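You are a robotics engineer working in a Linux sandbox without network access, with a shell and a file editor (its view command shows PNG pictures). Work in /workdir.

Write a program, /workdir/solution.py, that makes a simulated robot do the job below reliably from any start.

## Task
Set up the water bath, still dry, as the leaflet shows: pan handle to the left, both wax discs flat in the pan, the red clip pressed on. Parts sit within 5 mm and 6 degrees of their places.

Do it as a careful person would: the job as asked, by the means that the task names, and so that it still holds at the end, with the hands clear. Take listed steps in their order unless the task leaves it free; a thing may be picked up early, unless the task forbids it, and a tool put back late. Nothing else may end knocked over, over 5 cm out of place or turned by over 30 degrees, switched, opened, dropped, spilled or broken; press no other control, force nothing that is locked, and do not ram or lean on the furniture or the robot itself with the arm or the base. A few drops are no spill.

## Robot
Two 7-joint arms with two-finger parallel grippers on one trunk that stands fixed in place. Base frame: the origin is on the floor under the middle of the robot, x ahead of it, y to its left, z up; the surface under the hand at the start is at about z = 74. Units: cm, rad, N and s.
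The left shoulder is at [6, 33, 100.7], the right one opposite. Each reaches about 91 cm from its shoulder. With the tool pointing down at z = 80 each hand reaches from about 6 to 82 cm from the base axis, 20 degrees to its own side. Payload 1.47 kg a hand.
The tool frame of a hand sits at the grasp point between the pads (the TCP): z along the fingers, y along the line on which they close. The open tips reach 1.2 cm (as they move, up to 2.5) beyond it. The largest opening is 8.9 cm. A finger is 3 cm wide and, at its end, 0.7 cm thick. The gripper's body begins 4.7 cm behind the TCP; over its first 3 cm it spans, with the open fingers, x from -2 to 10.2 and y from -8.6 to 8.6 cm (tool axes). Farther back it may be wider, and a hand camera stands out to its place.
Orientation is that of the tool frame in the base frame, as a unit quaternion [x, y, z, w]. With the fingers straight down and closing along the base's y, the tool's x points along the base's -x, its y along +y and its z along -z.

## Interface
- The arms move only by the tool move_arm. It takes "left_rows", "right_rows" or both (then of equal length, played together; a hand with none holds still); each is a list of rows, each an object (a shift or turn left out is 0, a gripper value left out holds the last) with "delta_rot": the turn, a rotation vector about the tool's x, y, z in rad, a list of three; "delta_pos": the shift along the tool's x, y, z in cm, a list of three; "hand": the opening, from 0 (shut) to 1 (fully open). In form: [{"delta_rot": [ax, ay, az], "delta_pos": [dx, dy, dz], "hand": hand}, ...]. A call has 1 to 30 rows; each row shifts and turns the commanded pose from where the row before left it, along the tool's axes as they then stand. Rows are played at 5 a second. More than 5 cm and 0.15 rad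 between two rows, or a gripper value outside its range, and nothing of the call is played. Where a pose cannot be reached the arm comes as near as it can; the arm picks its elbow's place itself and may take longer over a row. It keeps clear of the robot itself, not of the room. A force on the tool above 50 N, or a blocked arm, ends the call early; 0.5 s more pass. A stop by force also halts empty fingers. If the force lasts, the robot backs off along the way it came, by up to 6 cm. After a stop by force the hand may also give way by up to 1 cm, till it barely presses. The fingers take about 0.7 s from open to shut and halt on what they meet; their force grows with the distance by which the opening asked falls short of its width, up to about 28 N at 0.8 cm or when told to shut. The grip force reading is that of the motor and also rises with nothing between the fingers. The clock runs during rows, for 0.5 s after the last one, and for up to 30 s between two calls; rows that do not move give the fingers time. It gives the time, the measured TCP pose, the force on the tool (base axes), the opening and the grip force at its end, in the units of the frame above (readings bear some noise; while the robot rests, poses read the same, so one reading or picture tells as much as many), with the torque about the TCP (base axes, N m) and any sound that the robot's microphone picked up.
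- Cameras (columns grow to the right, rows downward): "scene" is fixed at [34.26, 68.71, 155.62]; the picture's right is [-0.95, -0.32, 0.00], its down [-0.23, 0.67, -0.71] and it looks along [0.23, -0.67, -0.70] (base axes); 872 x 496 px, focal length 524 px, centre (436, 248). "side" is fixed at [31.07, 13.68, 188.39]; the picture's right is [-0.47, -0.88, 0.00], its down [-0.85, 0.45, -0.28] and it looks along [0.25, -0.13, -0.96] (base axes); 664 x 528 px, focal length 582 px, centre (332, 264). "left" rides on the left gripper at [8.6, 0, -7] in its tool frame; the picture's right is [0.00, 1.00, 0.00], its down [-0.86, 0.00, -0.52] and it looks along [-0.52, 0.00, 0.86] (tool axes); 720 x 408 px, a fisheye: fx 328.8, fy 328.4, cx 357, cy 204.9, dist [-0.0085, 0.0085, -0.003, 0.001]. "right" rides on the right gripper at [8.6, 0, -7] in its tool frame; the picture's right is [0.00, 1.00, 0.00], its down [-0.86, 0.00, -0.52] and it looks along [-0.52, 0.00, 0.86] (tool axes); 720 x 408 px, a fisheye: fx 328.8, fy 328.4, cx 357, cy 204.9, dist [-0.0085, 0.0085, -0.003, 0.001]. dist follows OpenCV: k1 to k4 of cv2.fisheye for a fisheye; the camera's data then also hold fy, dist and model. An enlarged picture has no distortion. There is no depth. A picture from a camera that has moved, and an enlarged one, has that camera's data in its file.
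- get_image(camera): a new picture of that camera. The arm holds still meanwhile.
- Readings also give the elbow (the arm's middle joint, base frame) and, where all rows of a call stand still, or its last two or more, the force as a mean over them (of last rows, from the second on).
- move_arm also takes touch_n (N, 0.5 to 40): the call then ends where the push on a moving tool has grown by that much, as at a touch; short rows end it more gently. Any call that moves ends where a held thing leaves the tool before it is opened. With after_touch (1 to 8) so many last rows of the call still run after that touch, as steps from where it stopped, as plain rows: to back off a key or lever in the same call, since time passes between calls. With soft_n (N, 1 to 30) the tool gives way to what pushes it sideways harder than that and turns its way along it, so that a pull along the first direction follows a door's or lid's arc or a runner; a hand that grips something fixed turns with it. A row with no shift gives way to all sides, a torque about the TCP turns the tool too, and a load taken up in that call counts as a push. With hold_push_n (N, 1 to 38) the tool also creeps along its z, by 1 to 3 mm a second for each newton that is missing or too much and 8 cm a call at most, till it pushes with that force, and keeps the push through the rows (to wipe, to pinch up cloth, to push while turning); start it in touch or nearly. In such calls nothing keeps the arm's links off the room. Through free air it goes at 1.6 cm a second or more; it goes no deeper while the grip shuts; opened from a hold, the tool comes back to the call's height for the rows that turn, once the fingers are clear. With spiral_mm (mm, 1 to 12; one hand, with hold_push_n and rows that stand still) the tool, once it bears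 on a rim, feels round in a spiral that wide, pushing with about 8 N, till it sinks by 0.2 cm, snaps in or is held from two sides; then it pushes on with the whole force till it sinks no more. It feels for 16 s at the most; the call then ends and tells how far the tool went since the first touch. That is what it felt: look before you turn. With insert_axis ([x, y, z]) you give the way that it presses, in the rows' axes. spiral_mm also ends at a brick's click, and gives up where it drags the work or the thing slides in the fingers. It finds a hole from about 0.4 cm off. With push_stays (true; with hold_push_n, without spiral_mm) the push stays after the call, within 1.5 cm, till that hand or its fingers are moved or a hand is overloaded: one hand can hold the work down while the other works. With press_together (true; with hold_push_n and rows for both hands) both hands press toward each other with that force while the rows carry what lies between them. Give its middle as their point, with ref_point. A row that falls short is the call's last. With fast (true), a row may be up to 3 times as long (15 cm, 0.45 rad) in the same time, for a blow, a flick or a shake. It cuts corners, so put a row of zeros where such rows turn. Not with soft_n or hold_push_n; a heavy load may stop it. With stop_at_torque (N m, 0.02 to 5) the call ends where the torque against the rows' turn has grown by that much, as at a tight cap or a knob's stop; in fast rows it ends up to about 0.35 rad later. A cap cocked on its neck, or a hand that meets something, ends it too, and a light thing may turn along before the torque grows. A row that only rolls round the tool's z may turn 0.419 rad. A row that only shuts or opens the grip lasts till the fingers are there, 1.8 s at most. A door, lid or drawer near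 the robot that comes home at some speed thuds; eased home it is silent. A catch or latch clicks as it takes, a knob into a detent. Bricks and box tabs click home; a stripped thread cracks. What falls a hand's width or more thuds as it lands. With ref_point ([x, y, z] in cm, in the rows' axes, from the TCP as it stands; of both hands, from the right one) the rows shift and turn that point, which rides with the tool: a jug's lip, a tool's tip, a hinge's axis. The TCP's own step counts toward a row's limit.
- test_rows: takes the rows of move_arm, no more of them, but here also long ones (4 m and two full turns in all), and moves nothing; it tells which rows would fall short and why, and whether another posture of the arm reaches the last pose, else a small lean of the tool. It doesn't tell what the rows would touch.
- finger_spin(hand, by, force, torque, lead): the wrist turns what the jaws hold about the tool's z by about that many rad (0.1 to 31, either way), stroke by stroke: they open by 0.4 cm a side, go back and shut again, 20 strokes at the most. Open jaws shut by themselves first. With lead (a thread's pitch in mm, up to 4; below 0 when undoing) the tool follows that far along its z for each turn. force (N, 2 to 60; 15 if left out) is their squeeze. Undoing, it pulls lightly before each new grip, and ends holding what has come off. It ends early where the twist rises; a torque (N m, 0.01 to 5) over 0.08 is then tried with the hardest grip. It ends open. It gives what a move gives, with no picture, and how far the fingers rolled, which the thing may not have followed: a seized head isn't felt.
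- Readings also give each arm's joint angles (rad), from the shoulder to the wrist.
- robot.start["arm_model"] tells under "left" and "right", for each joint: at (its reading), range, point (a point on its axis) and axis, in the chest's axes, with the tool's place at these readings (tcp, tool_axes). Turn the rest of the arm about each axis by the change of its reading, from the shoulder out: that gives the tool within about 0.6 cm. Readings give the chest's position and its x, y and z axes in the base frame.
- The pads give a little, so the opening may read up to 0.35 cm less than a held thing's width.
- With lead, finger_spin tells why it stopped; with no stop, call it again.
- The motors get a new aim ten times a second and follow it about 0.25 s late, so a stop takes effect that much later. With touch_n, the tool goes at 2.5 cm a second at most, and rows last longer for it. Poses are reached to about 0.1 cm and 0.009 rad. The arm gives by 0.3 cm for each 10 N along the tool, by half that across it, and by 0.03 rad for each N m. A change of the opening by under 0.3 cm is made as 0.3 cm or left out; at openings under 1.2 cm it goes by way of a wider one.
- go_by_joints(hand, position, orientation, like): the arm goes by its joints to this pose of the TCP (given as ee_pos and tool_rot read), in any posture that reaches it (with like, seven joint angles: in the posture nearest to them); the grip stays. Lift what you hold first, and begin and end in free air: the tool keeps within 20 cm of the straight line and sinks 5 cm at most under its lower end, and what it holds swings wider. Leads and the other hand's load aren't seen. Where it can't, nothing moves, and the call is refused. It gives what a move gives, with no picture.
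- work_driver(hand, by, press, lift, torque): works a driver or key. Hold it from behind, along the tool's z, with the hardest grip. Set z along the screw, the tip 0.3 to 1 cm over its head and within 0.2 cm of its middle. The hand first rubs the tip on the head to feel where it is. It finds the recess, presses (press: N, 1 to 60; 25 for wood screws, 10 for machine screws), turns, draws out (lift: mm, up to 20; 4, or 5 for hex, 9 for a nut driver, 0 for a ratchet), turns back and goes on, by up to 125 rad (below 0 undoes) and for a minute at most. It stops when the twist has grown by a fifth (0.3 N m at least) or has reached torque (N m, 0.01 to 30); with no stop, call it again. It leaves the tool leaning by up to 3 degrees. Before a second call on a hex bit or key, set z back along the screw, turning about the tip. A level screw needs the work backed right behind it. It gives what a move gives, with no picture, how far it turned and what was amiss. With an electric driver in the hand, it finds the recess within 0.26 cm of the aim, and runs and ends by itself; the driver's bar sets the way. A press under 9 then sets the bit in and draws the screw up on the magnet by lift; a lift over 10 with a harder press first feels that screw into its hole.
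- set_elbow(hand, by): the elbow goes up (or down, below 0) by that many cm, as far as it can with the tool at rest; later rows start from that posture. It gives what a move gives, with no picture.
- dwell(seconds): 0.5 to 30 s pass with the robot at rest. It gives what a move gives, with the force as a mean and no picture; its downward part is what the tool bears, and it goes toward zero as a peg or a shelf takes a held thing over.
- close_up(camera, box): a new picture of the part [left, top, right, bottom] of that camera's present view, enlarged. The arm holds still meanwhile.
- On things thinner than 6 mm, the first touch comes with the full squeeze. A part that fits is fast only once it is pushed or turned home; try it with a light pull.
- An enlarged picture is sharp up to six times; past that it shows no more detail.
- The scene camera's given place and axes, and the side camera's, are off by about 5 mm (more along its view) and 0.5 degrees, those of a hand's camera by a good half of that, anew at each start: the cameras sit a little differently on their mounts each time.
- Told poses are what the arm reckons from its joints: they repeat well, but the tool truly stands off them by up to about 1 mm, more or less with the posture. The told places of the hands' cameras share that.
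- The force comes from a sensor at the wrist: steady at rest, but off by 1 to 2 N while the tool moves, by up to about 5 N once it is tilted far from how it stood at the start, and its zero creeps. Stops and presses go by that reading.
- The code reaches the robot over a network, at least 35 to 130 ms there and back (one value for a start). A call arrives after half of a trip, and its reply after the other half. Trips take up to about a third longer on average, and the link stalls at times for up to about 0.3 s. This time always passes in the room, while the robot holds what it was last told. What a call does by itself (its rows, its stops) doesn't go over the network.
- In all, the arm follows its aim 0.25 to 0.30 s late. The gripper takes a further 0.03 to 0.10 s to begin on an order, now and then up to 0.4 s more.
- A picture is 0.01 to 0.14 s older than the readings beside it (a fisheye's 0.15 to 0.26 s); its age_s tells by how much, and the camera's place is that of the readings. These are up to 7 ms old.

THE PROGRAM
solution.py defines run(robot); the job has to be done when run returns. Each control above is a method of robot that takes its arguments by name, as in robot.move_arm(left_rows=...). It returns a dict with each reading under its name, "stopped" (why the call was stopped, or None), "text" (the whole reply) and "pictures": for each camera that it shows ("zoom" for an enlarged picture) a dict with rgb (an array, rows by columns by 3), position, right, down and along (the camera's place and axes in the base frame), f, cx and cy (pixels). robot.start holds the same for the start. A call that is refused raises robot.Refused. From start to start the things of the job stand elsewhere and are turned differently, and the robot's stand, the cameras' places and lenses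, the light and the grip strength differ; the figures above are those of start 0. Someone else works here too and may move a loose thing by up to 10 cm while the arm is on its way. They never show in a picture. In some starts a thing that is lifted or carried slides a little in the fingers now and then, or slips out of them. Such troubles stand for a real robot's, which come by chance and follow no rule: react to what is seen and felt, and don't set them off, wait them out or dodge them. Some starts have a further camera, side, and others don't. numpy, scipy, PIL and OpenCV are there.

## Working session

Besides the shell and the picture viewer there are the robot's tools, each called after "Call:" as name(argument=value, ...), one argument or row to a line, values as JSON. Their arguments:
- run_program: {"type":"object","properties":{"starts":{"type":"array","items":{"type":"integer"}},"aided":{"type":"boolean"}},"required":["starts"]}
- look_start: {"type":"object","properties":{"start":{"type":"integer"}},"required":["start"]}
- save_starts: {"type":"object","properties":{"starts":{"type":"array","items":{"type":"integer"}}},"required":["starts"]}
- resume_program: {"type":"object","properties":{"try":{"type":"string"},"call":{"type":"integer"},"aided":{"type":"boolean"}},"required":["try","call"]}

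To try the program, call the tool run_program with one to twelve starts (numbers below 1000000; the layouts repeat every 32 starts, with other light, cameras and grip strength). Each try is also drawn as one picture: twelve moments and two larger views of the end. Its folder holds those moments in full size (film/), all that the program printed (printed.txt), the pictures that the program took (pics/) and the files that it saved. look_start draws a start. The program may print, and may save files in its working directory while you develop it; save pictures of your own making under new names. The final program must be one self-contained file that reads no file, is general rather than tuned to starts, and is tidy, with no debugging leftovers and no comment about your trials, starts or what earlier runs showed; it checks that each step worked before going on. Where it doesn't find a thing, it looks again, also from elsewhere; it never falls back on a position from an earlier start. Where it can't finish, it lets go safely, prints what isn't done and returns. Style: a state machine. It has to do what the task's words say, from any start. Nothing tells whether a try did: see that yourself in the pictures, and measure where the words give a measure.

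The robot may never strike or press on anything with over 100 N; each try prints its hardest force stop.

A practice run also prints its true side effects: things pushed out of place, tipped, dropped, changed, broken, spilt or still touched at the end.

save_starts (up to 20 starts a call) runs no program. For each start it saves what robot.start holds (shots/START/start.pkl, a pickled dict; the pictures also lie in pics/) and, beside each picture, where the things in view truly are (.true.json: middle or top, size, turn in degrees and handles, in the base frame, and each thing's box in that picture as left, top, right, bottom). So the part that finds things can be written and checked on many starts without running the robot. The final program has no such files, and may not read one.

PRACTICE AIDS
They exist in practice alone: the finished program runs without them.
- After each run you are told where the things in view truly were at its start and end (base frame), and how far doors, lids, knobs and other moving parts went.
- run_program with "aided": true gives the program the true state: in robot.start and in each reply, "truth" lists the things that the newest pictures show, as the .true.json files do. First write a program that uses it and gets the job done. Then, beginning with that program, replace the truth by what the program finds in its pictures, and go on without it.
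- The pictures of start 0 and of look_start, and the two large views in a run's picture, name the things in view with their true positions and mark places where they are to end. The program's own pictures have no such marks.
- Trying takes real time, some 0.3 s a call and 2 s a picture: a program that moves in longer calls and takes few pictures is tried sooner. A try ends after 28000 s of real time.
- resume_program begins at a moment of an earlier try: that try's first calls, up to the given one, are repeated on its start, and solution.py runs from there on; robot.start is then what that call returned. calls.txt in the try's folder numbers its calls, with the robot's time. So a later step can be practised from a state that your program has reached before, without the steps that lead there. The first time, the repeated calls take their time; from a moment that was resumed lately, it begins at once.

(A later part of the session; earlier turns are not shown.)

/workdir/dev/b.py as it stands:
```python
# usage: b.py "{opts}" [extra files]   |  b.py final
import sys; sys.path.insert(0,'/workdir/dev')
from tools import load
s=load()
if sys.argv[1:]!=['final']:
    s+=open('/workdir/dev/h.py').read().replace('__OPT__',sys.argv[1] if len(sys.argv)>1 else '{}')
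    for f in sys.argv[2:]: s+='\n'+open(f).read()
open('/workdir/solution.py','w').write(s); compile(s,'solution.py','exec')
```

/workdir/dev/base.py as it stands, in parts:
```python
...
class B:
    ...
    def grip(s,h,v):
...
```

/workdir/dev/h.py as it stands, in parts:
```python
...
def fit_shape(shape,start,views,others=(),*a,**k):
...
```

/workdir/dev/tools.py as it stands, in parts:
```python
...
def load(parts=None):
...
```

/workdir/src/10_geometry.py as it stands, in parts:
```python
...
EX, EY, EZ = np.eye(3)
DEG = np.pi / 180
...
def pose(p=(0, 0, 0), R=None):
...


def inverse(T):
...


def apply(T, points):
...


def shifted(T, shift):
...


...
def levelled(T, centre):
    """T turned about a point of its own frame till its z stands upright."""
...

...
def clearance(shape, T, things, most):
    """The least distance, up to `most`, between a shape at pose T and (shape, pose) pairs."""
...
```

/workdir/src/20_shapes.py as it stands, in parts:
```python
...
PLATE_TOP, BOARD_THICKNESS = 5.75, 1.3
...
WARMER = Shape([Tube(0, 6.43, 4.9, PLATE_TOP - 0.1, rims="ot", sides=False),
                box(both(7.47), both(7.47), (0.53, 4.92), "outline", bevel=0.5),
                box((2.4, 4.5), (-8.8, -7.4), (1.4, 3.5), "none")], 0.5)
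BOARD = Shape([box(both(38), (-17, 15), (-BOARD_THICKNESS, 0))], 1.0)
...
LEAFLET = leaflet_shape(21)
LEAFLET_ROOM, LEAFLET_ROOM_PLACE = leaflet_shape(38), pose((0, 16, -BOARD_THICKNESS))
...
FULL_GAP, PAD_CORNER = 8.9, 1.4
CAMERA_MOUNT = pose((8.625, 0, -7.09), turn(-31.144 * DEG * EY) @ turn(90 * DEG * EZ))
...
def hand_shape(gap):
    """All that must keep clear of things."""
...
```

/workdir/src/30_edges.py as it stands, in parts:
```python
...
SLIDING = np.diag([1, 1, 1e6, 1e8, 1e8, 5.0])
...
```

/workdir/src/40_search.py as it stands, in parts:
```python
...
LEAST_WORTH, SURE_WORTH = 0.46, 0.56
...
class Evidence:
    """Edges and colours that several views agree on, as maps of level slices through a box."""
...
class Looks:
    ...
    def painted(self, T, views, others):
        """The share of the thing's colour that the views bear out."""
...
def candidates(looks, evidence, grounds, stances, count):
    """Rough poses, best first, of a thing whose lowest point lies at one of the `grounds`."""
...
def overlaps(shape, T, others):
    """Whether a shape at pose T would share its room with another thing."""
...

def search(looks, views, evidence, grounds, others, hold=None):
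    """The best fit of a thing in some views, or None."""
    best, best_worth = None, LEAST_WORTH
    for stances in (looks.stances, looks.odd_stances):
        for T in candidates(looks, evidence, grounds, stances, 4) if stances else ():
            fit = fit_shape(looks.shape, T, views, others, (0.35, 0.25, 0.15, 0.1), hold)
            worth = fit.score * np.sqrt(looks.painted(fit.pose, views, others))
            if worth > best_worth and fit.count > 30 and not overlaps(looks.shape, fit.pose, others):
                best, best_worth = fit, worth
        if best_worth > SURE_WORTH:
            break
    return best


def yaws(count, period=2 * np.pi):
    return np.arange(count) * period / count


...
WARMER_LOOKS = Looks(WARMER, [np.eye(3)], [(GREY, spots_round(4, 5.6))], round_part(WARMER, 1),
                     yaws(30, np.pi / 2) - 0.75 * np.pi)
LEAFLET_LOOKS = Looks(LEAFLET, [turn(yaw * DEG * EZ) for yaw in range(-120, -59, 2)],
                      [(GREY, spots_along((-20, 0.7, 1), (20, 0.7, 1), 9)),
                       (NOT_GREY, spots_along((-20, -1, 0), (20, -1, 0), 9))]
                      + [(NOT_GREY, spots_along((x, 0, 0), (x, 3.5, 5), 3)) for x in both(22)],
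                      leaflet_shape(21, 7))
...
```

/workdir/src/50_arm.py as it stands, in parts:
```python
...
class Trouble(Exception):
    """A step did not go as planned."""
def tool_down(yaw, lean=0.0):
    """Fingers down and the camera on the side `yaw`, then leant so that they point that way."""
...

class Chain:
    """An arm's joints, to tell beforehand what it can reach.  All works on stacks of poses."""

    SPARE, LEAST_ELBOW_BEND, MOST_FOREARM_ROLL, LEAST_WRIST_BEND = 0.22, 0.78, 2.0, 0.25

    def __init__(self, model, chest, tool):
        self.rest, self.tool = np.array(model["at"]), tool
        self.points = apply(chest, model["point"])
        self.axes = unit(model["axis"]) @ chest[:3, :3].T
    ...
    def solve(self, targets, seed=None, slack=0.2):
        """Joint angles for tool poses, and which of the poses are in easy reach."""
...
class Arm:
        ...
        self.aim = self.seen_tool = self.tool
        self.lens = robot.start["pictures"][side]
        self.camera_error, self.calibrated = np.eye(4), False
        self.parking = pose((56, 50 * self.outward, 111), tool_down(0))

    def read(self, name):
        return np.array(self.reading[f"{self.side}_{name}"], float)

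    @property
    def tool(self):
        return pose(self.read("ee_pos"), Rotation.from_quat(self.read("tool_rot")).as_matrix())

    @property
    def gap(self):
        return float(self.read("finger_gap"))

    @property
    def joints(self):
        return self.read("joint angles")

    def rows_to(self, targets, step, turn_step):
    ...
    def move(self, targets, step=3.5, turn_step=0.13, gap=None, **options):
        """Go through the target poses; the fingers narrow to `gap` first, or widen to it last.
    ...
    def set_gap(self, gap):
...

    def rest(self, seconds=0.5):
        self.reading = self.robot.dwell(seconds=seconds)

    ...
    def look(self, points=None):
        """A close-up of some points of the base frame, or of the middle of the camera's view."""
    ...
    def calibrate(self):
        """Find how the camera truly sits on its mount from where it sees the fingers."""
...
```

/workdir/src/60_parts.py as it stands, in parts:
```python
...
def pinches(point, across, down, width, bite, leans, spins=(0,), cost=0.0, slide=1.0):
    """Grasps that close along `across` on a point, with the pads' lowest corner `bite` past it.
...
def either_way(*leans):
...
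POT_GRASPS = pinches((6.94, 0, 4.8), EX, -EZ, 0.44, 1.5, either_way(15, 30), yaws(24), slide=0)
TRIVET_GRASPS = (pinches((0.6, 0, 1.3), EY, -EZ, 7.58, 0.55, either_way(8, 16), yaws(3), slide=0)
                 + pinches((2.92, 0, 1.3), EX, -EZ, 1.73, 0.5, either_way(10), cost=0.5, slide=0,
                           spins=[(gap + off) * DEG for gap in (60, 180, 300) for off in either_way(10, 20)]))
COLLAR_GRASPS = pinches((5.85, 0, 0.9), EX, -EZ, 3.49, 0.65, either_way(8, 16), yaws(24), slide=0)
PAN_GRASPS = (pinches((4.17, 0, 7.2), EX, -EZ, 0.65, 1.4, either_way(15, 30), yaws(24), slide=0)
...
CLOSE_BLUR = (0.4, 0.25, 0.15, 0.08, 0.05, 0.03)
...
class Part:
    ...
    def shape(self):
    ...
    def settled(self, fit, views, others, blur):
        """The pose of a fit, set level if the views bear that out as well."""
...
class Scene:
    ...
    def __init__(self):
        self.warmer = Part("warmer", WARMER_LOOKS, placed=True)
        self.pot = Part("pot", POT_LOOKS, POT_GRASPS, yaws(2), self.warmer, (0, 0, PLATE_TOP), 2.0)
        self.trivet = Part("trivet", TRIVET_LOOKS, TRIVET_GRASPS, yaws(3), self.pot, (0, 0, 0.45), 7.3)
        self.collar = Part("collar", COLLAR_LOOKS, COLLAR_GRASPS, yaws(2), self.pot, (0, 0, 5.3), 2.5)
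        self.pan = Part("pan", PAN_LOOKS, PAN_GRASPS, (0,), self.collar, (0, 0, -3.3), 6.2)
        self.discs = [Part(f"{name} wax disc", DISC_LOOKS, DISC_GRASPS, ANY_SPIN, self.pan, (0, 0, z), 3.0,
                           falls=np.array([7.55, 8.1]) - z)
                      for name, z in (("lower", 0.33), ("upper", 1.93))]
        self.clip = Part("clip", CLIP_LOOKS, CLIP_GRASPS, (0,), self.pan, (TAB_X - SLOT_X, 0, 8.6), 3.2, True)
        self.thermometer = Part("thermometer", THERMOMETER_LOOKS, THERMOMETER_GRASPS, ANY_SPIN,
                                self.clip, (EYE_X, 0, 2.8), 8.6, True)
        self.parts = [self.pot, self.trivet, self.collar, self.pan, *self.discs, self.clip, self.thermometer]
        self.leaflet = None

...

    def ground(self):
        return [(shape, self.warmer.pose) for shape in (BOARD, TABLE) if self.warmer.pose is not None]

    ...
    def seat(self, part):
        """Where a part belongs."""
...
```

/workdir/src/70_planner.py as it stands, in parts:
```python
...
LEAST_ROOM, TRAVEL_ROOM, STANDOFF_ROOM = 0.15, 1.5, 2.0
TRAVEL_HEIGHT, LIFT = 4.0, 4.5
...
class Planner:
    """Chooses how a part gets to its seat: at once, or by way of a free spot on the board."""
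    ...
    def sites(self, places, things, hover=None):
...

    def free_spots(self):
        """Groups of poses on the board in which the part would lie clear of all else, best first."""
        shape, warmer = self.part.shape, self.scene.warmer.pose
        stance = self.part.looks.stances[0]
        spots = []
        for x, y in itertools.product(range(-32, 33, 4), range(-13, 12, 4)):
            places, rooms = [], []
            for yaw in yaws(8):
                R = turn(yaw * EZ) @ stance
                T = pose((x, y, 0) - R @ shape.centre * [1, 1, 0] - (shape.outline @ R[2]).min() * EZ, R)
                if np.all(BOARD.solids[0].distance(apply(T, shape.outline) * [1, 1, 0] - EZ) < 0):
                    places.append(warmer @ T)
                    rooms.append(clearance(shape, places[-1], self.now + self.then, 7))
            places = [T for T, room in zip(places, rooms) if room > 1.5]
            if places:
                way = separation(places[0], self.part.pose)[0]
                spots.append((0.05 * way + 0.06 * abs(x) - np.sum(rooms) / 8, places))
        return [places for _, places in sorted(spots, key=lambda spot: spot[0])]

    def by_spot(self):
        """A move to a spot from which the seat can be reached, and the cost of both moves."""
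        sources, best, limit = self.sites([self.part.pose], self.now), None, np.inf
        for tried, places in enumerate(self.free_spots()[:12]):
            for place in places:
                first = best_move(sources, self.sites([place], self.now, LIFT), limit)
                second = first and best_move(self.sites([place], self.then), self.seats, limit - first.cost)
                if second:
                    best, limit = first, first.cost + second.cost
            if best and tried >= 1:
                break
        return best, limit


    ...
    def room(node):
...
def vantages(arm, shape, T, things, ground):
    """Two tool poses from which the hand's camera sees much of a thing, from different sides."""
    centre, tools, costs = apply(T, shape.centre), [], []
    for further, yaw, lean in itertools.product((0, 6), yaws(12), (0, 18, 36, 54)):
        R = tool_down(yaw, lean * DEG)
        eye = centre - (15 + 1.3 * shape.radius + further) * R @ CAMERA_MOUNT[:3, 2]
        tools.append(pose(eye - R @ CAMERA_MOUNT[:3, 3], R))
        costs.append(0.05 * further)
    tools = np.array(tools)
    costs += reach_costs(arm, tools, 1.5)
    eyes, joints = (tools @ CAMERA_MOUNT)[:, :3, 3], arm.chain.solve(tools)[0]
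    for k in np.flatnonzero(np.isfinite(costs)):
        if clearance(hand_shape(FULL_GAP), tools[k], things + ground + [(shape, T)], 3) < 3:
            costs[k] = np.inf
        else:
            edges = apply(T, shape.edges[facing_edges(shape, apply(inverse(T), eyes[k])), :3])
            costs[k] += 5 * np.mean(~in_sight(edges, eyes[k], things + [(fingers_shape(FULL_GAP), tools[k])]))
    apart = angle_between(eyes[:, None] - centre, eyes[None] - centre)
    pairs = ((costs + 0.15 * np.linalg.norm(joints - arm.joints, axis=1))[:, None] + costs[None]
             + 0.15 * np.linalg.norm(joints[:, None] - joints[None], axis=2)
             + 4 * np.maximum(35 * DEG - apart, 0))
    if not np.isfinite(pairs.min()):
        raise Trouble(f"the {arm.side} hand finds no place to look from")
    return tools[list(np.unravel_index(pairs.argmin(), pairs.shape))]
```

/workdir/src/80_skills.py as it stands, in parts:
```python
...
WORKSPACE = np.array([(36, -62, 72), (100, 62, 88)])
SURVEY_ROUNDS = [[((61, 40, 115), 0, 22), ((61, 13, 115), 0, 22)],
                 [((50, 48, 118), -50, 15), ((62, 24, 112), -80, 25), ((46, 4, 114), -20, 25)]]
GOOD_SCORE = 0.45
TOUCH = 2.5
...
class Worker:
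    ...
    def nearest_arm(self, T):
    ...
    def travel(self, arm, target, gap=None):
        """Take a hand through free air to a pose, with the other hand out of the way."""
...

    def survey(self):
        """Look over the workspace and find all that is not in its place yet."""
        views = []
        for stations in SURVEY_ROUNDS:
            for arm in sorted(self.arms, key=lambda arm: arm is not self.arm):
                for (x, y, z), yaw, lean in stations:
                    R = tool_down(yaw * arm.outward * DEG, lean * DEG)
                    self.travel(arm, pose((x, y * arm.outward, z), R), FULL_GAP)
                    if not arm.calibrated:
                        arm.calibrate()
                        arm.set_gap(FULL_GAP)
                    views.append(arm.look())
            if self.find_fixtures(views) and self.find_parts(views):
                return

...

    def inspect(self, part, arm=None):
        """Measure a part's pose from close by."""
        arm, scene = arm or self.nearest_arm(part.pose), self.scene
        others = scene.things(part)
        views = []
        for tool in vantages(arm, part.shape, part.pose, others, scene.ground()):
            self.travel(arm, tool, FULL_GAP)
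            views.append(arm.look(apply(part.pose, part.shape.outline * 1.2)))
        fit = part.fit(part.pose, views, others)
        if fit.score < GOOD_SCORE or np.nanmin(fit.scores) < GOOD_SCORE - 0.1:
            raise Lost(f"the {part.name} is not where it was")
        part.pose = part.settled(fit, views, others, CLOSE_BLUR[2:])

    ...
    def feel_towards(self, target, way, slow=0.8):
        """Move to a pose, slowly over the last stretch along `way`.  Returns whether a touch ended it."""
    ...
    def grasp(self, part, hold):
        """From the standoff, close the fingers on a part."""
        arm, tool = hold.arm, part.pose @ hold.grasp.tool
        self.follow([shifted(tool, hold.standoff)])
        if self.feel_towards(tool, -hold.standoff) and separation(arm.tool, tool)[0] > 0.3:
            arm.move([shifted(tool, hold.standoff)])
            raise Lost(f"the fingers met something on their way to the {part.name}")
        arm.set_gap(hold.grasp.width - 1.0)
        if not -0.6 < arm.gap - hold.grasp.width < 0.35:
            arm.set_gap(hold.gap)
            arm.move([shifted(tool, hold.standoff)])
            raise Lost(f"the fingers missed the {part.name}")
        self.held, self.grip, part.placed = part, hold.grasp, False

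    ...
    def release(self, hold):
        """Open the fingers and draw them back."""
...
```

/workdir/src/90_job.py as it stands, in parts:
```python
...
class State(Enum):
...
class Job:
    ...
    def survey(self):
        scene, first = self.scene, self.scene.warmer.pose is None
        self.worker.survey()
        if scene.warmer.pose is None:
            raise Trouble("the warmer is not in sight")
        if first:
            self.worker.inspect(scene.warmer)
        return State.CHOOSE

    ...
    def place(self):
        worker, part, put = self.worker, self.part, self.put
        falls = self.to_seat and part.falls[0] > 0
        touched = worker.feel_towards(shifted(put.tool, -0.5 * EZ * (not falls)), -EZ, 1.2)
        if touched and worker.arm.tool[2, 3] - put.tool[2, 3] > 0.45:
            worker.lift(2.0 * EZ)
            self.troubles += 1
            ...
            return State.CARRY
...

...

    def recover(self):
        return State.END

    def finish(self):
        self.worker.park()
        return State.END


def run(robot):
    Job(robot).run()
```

```bash
cd /workdir; awk '/PLAN lower/{f=1} f' runs/014_start0/dev.txt; grep -h "err\|!!" runs/014_start0/dev.txt; awk '{printf "%s%s:%.1f/%.1f ", substr($2,1,1),$1,$11,$12}' runs/014_start0/joints.txt | cut -c1-1800
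```

```text
  err [-0.08  0.13  0.04] [0.16 0.68]
  !! Trouble('the left arm stopped: stopped in row 14 (left hand): the held thing left the tool; the commanded pose is now the measured one') [(array([ 0.79,  0.73, -0.27,  1.2 ,  0.18,  1.09,  0.  ]), array([62.5 , -6.63, 91.49]))]
l1:0.2/-0.0 r2:0.2/-0.0 l3:-0.0/0.1 l4:-0.0/0.0 l7:-0.0/0.0 l10:-0.0/0.0 l13:0.1/0.3 l16:0.2/-0.0 r17:-0.0/0.1 r18:-0.0/0.1 r21:-0.0/0.1 r24:-0.0/0.1 r27:0.1/0.3 r30:0.3/0.3 r33:0.4/0.1 r36:0.2/-0.0 l37:0.3/0.2 l40:0.5/0.4 l44:0.8/0.1 l47:0.8/0.1 l48:0.8/0.1 l49:0.9/0.1 l50:0.9/0.1 l51:0.8/0.1 l54:0.6/-0.1 l57:0.6/-0.1 l58:0.6/-0.1 l59:0.6/-0.1 l60:0.6/-0.1 l61:0.6/-0.1 l62:0.6/0.0 l65:0.7/-0.3 l68:0.1/-0.5 l71:0.1/-0.3 l74:0.1/-0.2 l77:0.1/-0.2 l78:0.2/-0.3 l79:0.3/-0.2 l80:0.3/-0.2 l81:0.1/-0.3 l84:0.7/-0.3 
```

```bash
cd /workdir; tail -32 runs/014_start0/dev.txt; ls runs/014_start0/film
```

```text
#0 t0 w0 cpu0 START 
#2 t6 w3 cpu0 SURVEY 
  #35 inspect warmer [0.72, 0.72] [0.76 0.69] 404 d [-0.04  0.03  0.05 -0.   -0.    0.03] at [62.97 -7.   75.27] tilt 0.7 hd -90.0
  leaf True cal [(np.True_, array([ 0.3 , -0.19, -0.07, -0.02,  0.09,  0.19])), (np.True_, array([ 0.18, -0.11, -0.35,  0.13, -0.08, -0.14]))] []
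#35 t52 w39 cpu9 CHOOSE 
#35 t52 w42 cpu12 PLAN pot
  #43 inspect pot [0.87, 0.85] [0.9  0.84] 414 d [-0.01 -0.04  0.02  0.   -0.    0.18] at [67.89 27.95 75.24] tilt 0.4 hd 166.8
  plan True l w0.44 g2.0 c0.0 sl0 at[72.64 33.01 80.96] cam-43 -> l w0.44 g1.1 c0.0 sl0 at[56.96 -3.53 86.74] cam60
#43 t71 w52 cpu13 PICK pot
  #46 glance pot [0.83] [0.83] 191 d [-0.04  0.02  0.   -0.    0.    0.07] at [67.84 27.97 75.24] tilt 0.0 hd 166.9
  #53 measure_grip pot [0.72] [0.72] 154 d [-0.02 -0.03  0.04 -0.49 -0.13  0.73] at [67.98 27.9  79.65] tilt 0.7 hd 167.5
#53 t87 w64 cpu13 CARRY pot
  #56 glance warmer [0.92] [0.92] 75 d [ 0.   -0.12  0.    0.   -0.   -0.25] at [62.98 -7.11 75.27] tilt 0.0 hd -90.2
  #56 measure_grip pot [0.71] [0.71] 154 d [ 0.07 -0.04 -0.03  0.18  0.64  0.35] at [62.91 -7.15 82.97] tilt 0.9 hd -89.8
#57 t94 w71 cpu13 PLACE pot
   #59 move_arm stop: stopped in row 10 (left hand): touch [] [ 0.1 -0.1 -2. ]
#61 t101 w77 cpu13 CHECK pot
  #67 inspect pot [0.91, 0.86] [0.92 0.89] 397 d [ 0.1   0.09  0.04  0.63 -0.41 -0.27] at [63.11 -7.04 81.06] tilt 0.5 hd -90.6
  err [-0.08  0.13  0.04] [0.16 0.68]
#67 t111 w84 cpu13 CHOOSE pot
#67 t111 w84 cpu13 PLAN trivet
  #73 inspect trivet [0.81, 0.81] [0.81 0.81] 617 d [-0.02 -0.06  0.14  0.    0.   -0.08] at [50.56 27.16 75.35] tilt 0.2 hd 93.4
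  plan True l w7.58 g8.9 c0.1 sl8 at[50.52 27.94 77.92] cam-87 -> l w7.58 g8.3 c0.0 sl8 at[62.43 -6.64 84.08] cam-30
#73 t124 w91 cpu14 PICK trivet
  #76 glance trivet [0.85] [0.85] 299 d [-0.01  0.   -0.    0.    0.    0.06] at [50.55 27.17 75.35] tilt 0.0 hd 93.4
  #83 measure_grip trivet [0.81] [0.81] 285 d [ 0.07  0.   -0.13  0.1   0.15 -0.11] at [50.44 27.82 79.8 ] tilt 0.2 hd 93.4
#83 t138 w101 cpu14 CARRY trivet
   #84 move_arm stop: stopped in row 14 (left hand): the held thing left the tool; the commanded pose is now the measured one [] [ 0.   0.3 -0.7]
  !! Trouble('the left arm stopped: stopped in row 14 (left hand): the held thing left the tool; the commanded pose is now the measured one') [(array([ 0.79,  0.73, -0.27,  1.2 ,  0.18,  1.09,  0.  ]), array([62.5 , -6.63, 91.49]))]
#84 t142 w105 cpu14 RECOVER trivet
end #84 t142 w105
00_0s.png
01_12s.png
02_24s.png
03_30s.png
04_45s.png
05_60s.png
06_76s.png
07_92s.png
08_105s.png
09_111s.png
10_132s.png
11_142s.png
```

View /workdir/runs/014_start0/film.png

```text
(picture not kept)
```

```bash
cd /workdir; awk '$1>=47 && $1<=84 {printf "%s:%.2f ", $1,$20}' runs/014_start0/joints.txt; echo; ls runs/009_start0/pics | head -3; python3 - <<'EOF'
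import pickle,glob
for f in sorted(glob.glob('/workdir/runs/009_start0/v*meas*.pkl')+glob.glob('/workdir/runs/012_start0/v*meas*.pkl')): print(f[-22:],pickle.load(open(f,'rb'))['gap'])
EOF
```

```text
47:2.04 48:2.04 49:2.04 50:0.44 51:0.44 54:0.44 57:0.44 58:0.44 59:0.44 60:1.08 61:1.08 62:8.88 65:8.88 68:8.88 71:8.88 74:8.88 77:8.88 78:8.88 79:8.88 80:7.60 81:7.60 84:6.60 
000_left.json
000_left.png
000_right.json
art0/v054_meas_pot.pkl 0.48
art0/v057_meas_pot.pkl 0.48
art0/v060_meas_pot.pkl 0.48
t0/v088_meas_trive.pkl 7.6
t0/v091_meas_trive.pkl 7.6
t0/v121_meas_colla.pkl 3.4
t0/v124_meas_colla.pkl 3.4
art0/v152_meas_pan.pkl 0.64
art0/v155_meas_pan.pkl 0.64
t0/v184_meas_lower.pkl 5.2
t0/v187_meas_lower.pkl 5.16
```

```bash
cd /workdir; python3 - <<'EOF'
p='src/40_search.py'; s=open(p).read()
a=s.index('def search('); b=s.index('def yaws')
s=s[:a]+'''def search(looks, views, areas, others, hold=None):
    """The best fit of a thing in some views, or None.  `areas` pairs evidence with the heights
    at which the thing may lie there."""
    best, best_worth = None, LEAST_WORTH
    for stances, (evidence, grounds) in itertools.product((looks.stances, looks.odd_stances), areas):
        for T in candidates(looks, evidence, grounds, stances, 4) if stances else ():
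            fit = fit_shape(looks.shape, T, views, others, (0.35, 0.25, 0.15, 0.1), hold)
            worth = fit.score * np.sqrt(looks.painted(fit.pose, views, others))
            if worth > best_worth and fit.count > 30 and not overlaps(looks.shape, fit.pose, others):
                best, best_worth = fit, worth
        if best_worth > SURE_WORTH:
            break
    return best


'''+s[b:]
open(p,'w').write(s)

p='src/60_parts.py'; s=open(p).read()
a=s.index('TRIVET_GRASPS'); b=s.index('COLLAR_GRASPS')
s=s[:a]+'''TRIVET_GRASPS = (pinches((0.6, 0, 1.0), EY, -EZ, 7.58, 0.75, either_way(8, 16, 30), yaws(3), slide=0)
                 + pinches((2.92, 0, 1.0), EX, -EZ, 1.73, 0.75, either_way(10), cost=0.5, slide=0,
                           spins=[(gap + off) * DEG for gap in (60, 180, 300) for off in either_way(10, 20)])
                 + pinches((5.6, 0, 1.0), EY, -EZ, 0.54, 0.75, either_way(15, 30, 45), yaws(3), 1.5, slide=0))
'''+s[b:]
s=s.replace("self.pot, (0, 0, 0.45), 7.3)","self.pot, (0, 0, 0.45), 7.3,\n                           falls=(0, 0.3, 0.6, 1.2))")
open(p,'w').write(s)

p='src/80_skills.py'; s=open(p).read()
a=s.index('    def survey(self)'); b=s.index('    def inspect')
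s=s[:a]+'''    def stations(self, thorough):
        """Rounds of (arm, tool pose) to look from: over the workspace, over the bath, and from elsewhere."""
        def spread(stations):
            return [(arm, pose((x, y * arm.outward, z), tool_down(yaw * arm.outward * DEG, lean * DEG)))
                    for arm in sorted(self.arms, key=lambda arm: arm is not self.arm)
                    for (x, y, z), yaw, lean in stations]

        yield spread(FIRST_STATIONS), not thorough
        if self.scene.warmer.pose is not None:
            arm = self.nearest_arm(self.scene.warmer.pose)
            tools = [camera_over(self.scene.warmer.pose[:3, 3] + shift, tool_down(-30 * DEG * arm.outward, lean * DEG))
                     for shift, lean in (((1, 0, 42), 30), ((-9, 5 * arm.outward, 39), 45))]
            yield [(arm, tool) for tool in tools], True
        yield spread(LAST_STATIONS), True

    def survey(self, thorough):
        """Look over the workspace and find all that is not in its place yet."""
        views = []
        for stations, enough in self.stations(thorough):
            for arm, tool in stations:
                self.travel(arm, tool, FULL_GAP)
                if not arm.calibrated:
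                    arm.calibrate()
                    arm.set_gap(FULL_GAP)
                views.append(arm.look())
            if self.find_fixtures(views) and enough and self.find_parts(views):
                return

    def find_fixtures(self, views):
        scene = self.scene
        if scene.warmer.pose is None:
            fit = search(WARMER_LOOKS, views, [(Evidence(views, *WORKSPACE), np.arange(77, 83.1, 0.8))], [])
            if fit is None:
                return False
            scene.warmer.pose = levelled(fit.pose, WARMER.centre)
        if scene.leaflet is None:
            behind = apply(scene.warmer.pose, BOARD.outline)[:, 0].max() + 1.5
            evidence = Evidence(views, (behind, *WORKSPACE[0, 1:]), WORKSPACE[1])
            fit = search(LEAFLET_LOOKS, views, [(evidence, [scene.table_level])], [], SLIDING)
            scene.leaflet = (LEAFLET, fit.pose) if fit else (LEAFLET_ROOM, scene.warmer.pose @ LEAFLET_ROOM_PLACE)
        return True

    def find_parts(self, views):
        """Search the board and the table, and at any height the bath and where a part last was."""
        scene = self.scene

        def around(T, height):
            low, high = np.add(T[:3, 3] * [1, 1, 0], [(-14, -14, WORKSPACE[0, 2]), (14, 14, scene.board_level + height)])
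            return Evidence(views, low, high), np.arange(scene.table_level, high[2], 0.8)

        loose = {part: part.pose for part in scene.parts if not part.placed}
        for part in loose:
            part.pose = None
        height = max(apply(T, shape.outline)[:, 2].max() for shape, T in scene.things() if shape.radius < 15)
        areas = [(Evidence(views, *WORKSPACE), (scene.board_level, scene.table_level)),
                 around(scene.warmer.pose, height - scene.board_level + 1)]
        for part, last in loose.items():
            others = scene.things()
            fit = search(part.looks, views, areas + ([] if last is None else [around(last, 6)]), others)
            if fit:
                part.pose = part.settled(fit, views, others, CLOSE_BLUR[1:4])
                if abs(part.pose[2, 3] - scene.board_level) < 0.3:
                    part.pose[2, 3] = scene.board_level
        return all(part.pose is not None for part in loose)

'''+s[b:]
a=s.index('SURVEY_ROUNDS'); b=s.index('GOOD_SCORE =')
s=s[:a]+'''FIRST_STATIONS = [((61, 40, 115), 0, 22), ((61, 13, 115), 0, 22)]
LAST_STATIONS = [((54, 48, 116), -50, 15), ((64, 24, 112), -80, 25), ((52, 4, 114), -20, 25)]
'''+s[b:]
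s=s.replace('''        arm.set_gap(hold.grasp.width - 1.0)
        if not -0.6 < arm.gap - hold.grasp.width < 0.35:
''','''        if not arm.squeeze(hold.grasp.width) or abs(arm.gap - hold.grasp.width) > 0.45:
''')
s+='''
    def withdraw(self):
        """Rise from whatever the hand has come to, as far as there is room."""
        arm, things = self.arm, self.scene.things(self.held)
        hand, arm.aim = hand_shape(arm.gap), arm.tool
        least, top = min(LEAST_ROOM, clearance(hand, arm.aim, things, 1) - 0.1), arm.aim
        while top[2, 3] < min(arm.aim[2, 3] + 10, self.scene.board_level + 24):
            higher = shifted(top, EZ)
            if clearance(hand, higher, things, 1) < least or not arm.chain.solve([higher])[1][0]:
                break
            top = higher
        arm.move([top], step=1.0)

    def set_down(self):
        """Put the held part on a free spot of the board."""
        planner = Planner(self.scene, [self.arm], self.held, [self.grip])
        for stance in (self.held.looks.stances[0], (self.arm.tool @ inverse(self.grip.tool))[:3, :3]):
            for places in planner.free_spots(stance):
                raised = [shifted(T, up * EZ) for T in places for up in (0, 0.5, 1.5, 3)]
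                hold = planner.sites(raised, planner.now, LIFT)[0].hold(0)
                if hold:
                    self.travel(self.arm, shifted(hold.tool, LIFT * EZ))
                    self.feel_towards(shifted(hold.tool, -3.5 * EZ), -EZ, LIFT + 1)
                    self.release(hold)
                    return
        raise Trouble(f"there is no place to set the {self.held.name} down")
'''
open(p,'w').write(s)

p='src/50_arm.py'; s=open(p).read()
s=s.replace('''    def rest(self''','''    def squeeze(self, width):
        """Shut the fingers firmly on a thing of some width.  Returns whether anything holds them apart."""
        asked = max(width - 1.0, 0.0)
        self.set_gap(asked)
        return self.gap - asked > min(0.3, width / 2)

    def rest(self''')
s=s.replace('''class Chain:''','''def camera_over(eye, R):
    """The tool pose with the axes R whose camera is at a point."""
    return pose(eye - R @ CAMERA_MOUNT[:3, 3], R)


class Chain:''')
open(p,'w').write(s)

p='src/60_parts.py'; s=open(p).read()
s=s.replace('''    def ground(self):''','''    @property
    def table_level(self):
        return self.board_level - BOARD_THICKNESS

    def ground(self):''')
open(p,'w').write(s)

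p='src/70_planner.py'; s=open(p).read()
s=s.replace("tools.append(pose(eye - R @ CAMERA_MOUNT[:3, 3], R))","tools.append(camera_over(eye, R))")
s=s.replace("    def free_spots(self):","    def free_spots(self, stance):").replace("        stance = self.part.looks.stances[0]\n","")
s=s.replace("self.free_spots()[:12]","self.free_spots(self.part.looks.stances[0])[:12]")
open(p,'w').write(s)

p='src/90_job.py'; s=open(p).read()
s=s.replace("        self.worker.survey()\n","        self.worker.survey(thorough=not first)\n")
s=s.replace('''    def recover(self):
        return State.END
''','''    def recover(self):
        """Get the hand empty and clear, then look everything over anew."""
        worker, part = self.worker, self.worker.held
        if worker.arm:
            if part:
                part.pose = worker.arm.tool @ inverse(worker.grip.tool)
            worker.withdraw()
        if part and worker.arm.squeeze(worker.grip.width):
            worker.set_down()
        worker.held = None
        self.foreseen.clear()
        return State.SURVEY
''')
s=s.replace('''        falls = self.to_seat and part.falls[0] > 0
        touched = worker.feel_towards(shifted(put.tool, -0.5 * EZ * (not falls)), -EZ, 1.2)
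''','''        falls = self.to_seat and put.place[2, 3] > self.scene.seat(part)[2, 3] + 0.1
        touched = worker.feel_towards(shifted(put.tool, -0.5 * EZ * (not falls)), -EZ, 1.2)
''')
open(p,'w').write(s)
EOF
python3 dev/b.py "{'views':1,'resume':'/workdir/runs/014_start0/s084_RECOVER.pkl'}"
```

```text
(no output)
```

Call:
resume_program(
  try="014_start0",
  call=84,
)

```text
start 0: the program ran to its end; ended at 1766 s after 817 calls; force stops 0; side effects: none; picture: runs/015_start0/film.png
truly, at the start (base frame, cm): enamel pot middle [67.9, 28.0, 78.3], turned 167.0 degrees; trivet middle [50.5, 28.6, 76.1], turned 93.0 degrees; steam collar middle [71.1, -41.2, 76.7], turned -77.0 degrees; melting pan middle [53.5, -40.2, 80.4], turned -83.0 degrees; wax disc middle [49.2, 10.5, 76.1], turned -114.0 degrees; wax disc middle [62.2, 10.4, 76.1], turned 8.0 degrees; dial thermometer middle [54.1, -20.8, 77.2], turned 48.0 degrees; thermometer clip middle [62.6, -22.7, 76.4], turned -18.0 degrees; wax warmer middle [62.4, -7.0, 78.2], turned -90.0 degrees; yellow work board middle [62.0, -7.0, 76.9], turned -90.0 degrees
truly, at the end (base frame, cm): enamel pot middle [63.0, -7.2, 84.1], turned -91.0 degrees; trivet middle [61.8, -6.7, 82.3], turned 150.0 degrees; steam collar middle [63.1, -7.2, 87.8], turned -90.0 degrees; melting pan middle [63.1, -2.4, 88.2], turned -90.0 degrees; wax disc middle [63.1, -7.4, 85.9], turned -131.0 degrees; wax disc middle [63.2, -7.7, 84.3], turned 73.0 degrees; dial thermometer middle [54.3, -20.5, 77.2], turned 48.0 degrees; thermometer clip middle [62.6, -22.7, 76.4], turned -18.0 degrees; wax warmer middle [62.4, -7.0, 78.2], turned -90.0 degrees; yellow work board middle [62.0, -7.0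, 76.9], turned -90.0 degrees
the lower wax disc sits 0.36 cm and 0.0 degrees off
plan: the lower wax disc cannot be grasped where it lies
the lower wax disc sits 1.63 cm and 0.0 degrees off
plan: the lower wax disc cannot be grasped where it lies
plan: the lower wax disc cannot be grasped where it lies
plan: the lower wax disc cannot be grasped where it lies
plan: the lower wax disc cannot be grasped where it lies
plan: the lower wax disc cannot be grasped where it lies
plan: the lower wax disc cannot be grasped where it lies
plan: the lower wax disc cannot be grasped where it lies
plan: the lower wax disc cannot be grasped where it lies
plan: the lower wax disc cannot be grasped where it lies
plan: the lower wax disc cannot be grasped where it lies
plan: the lower wax disc cannot be grasped where it lies
plan: the lower wax disc cannot be grasped where it lies
survey: the left arm fell short
```

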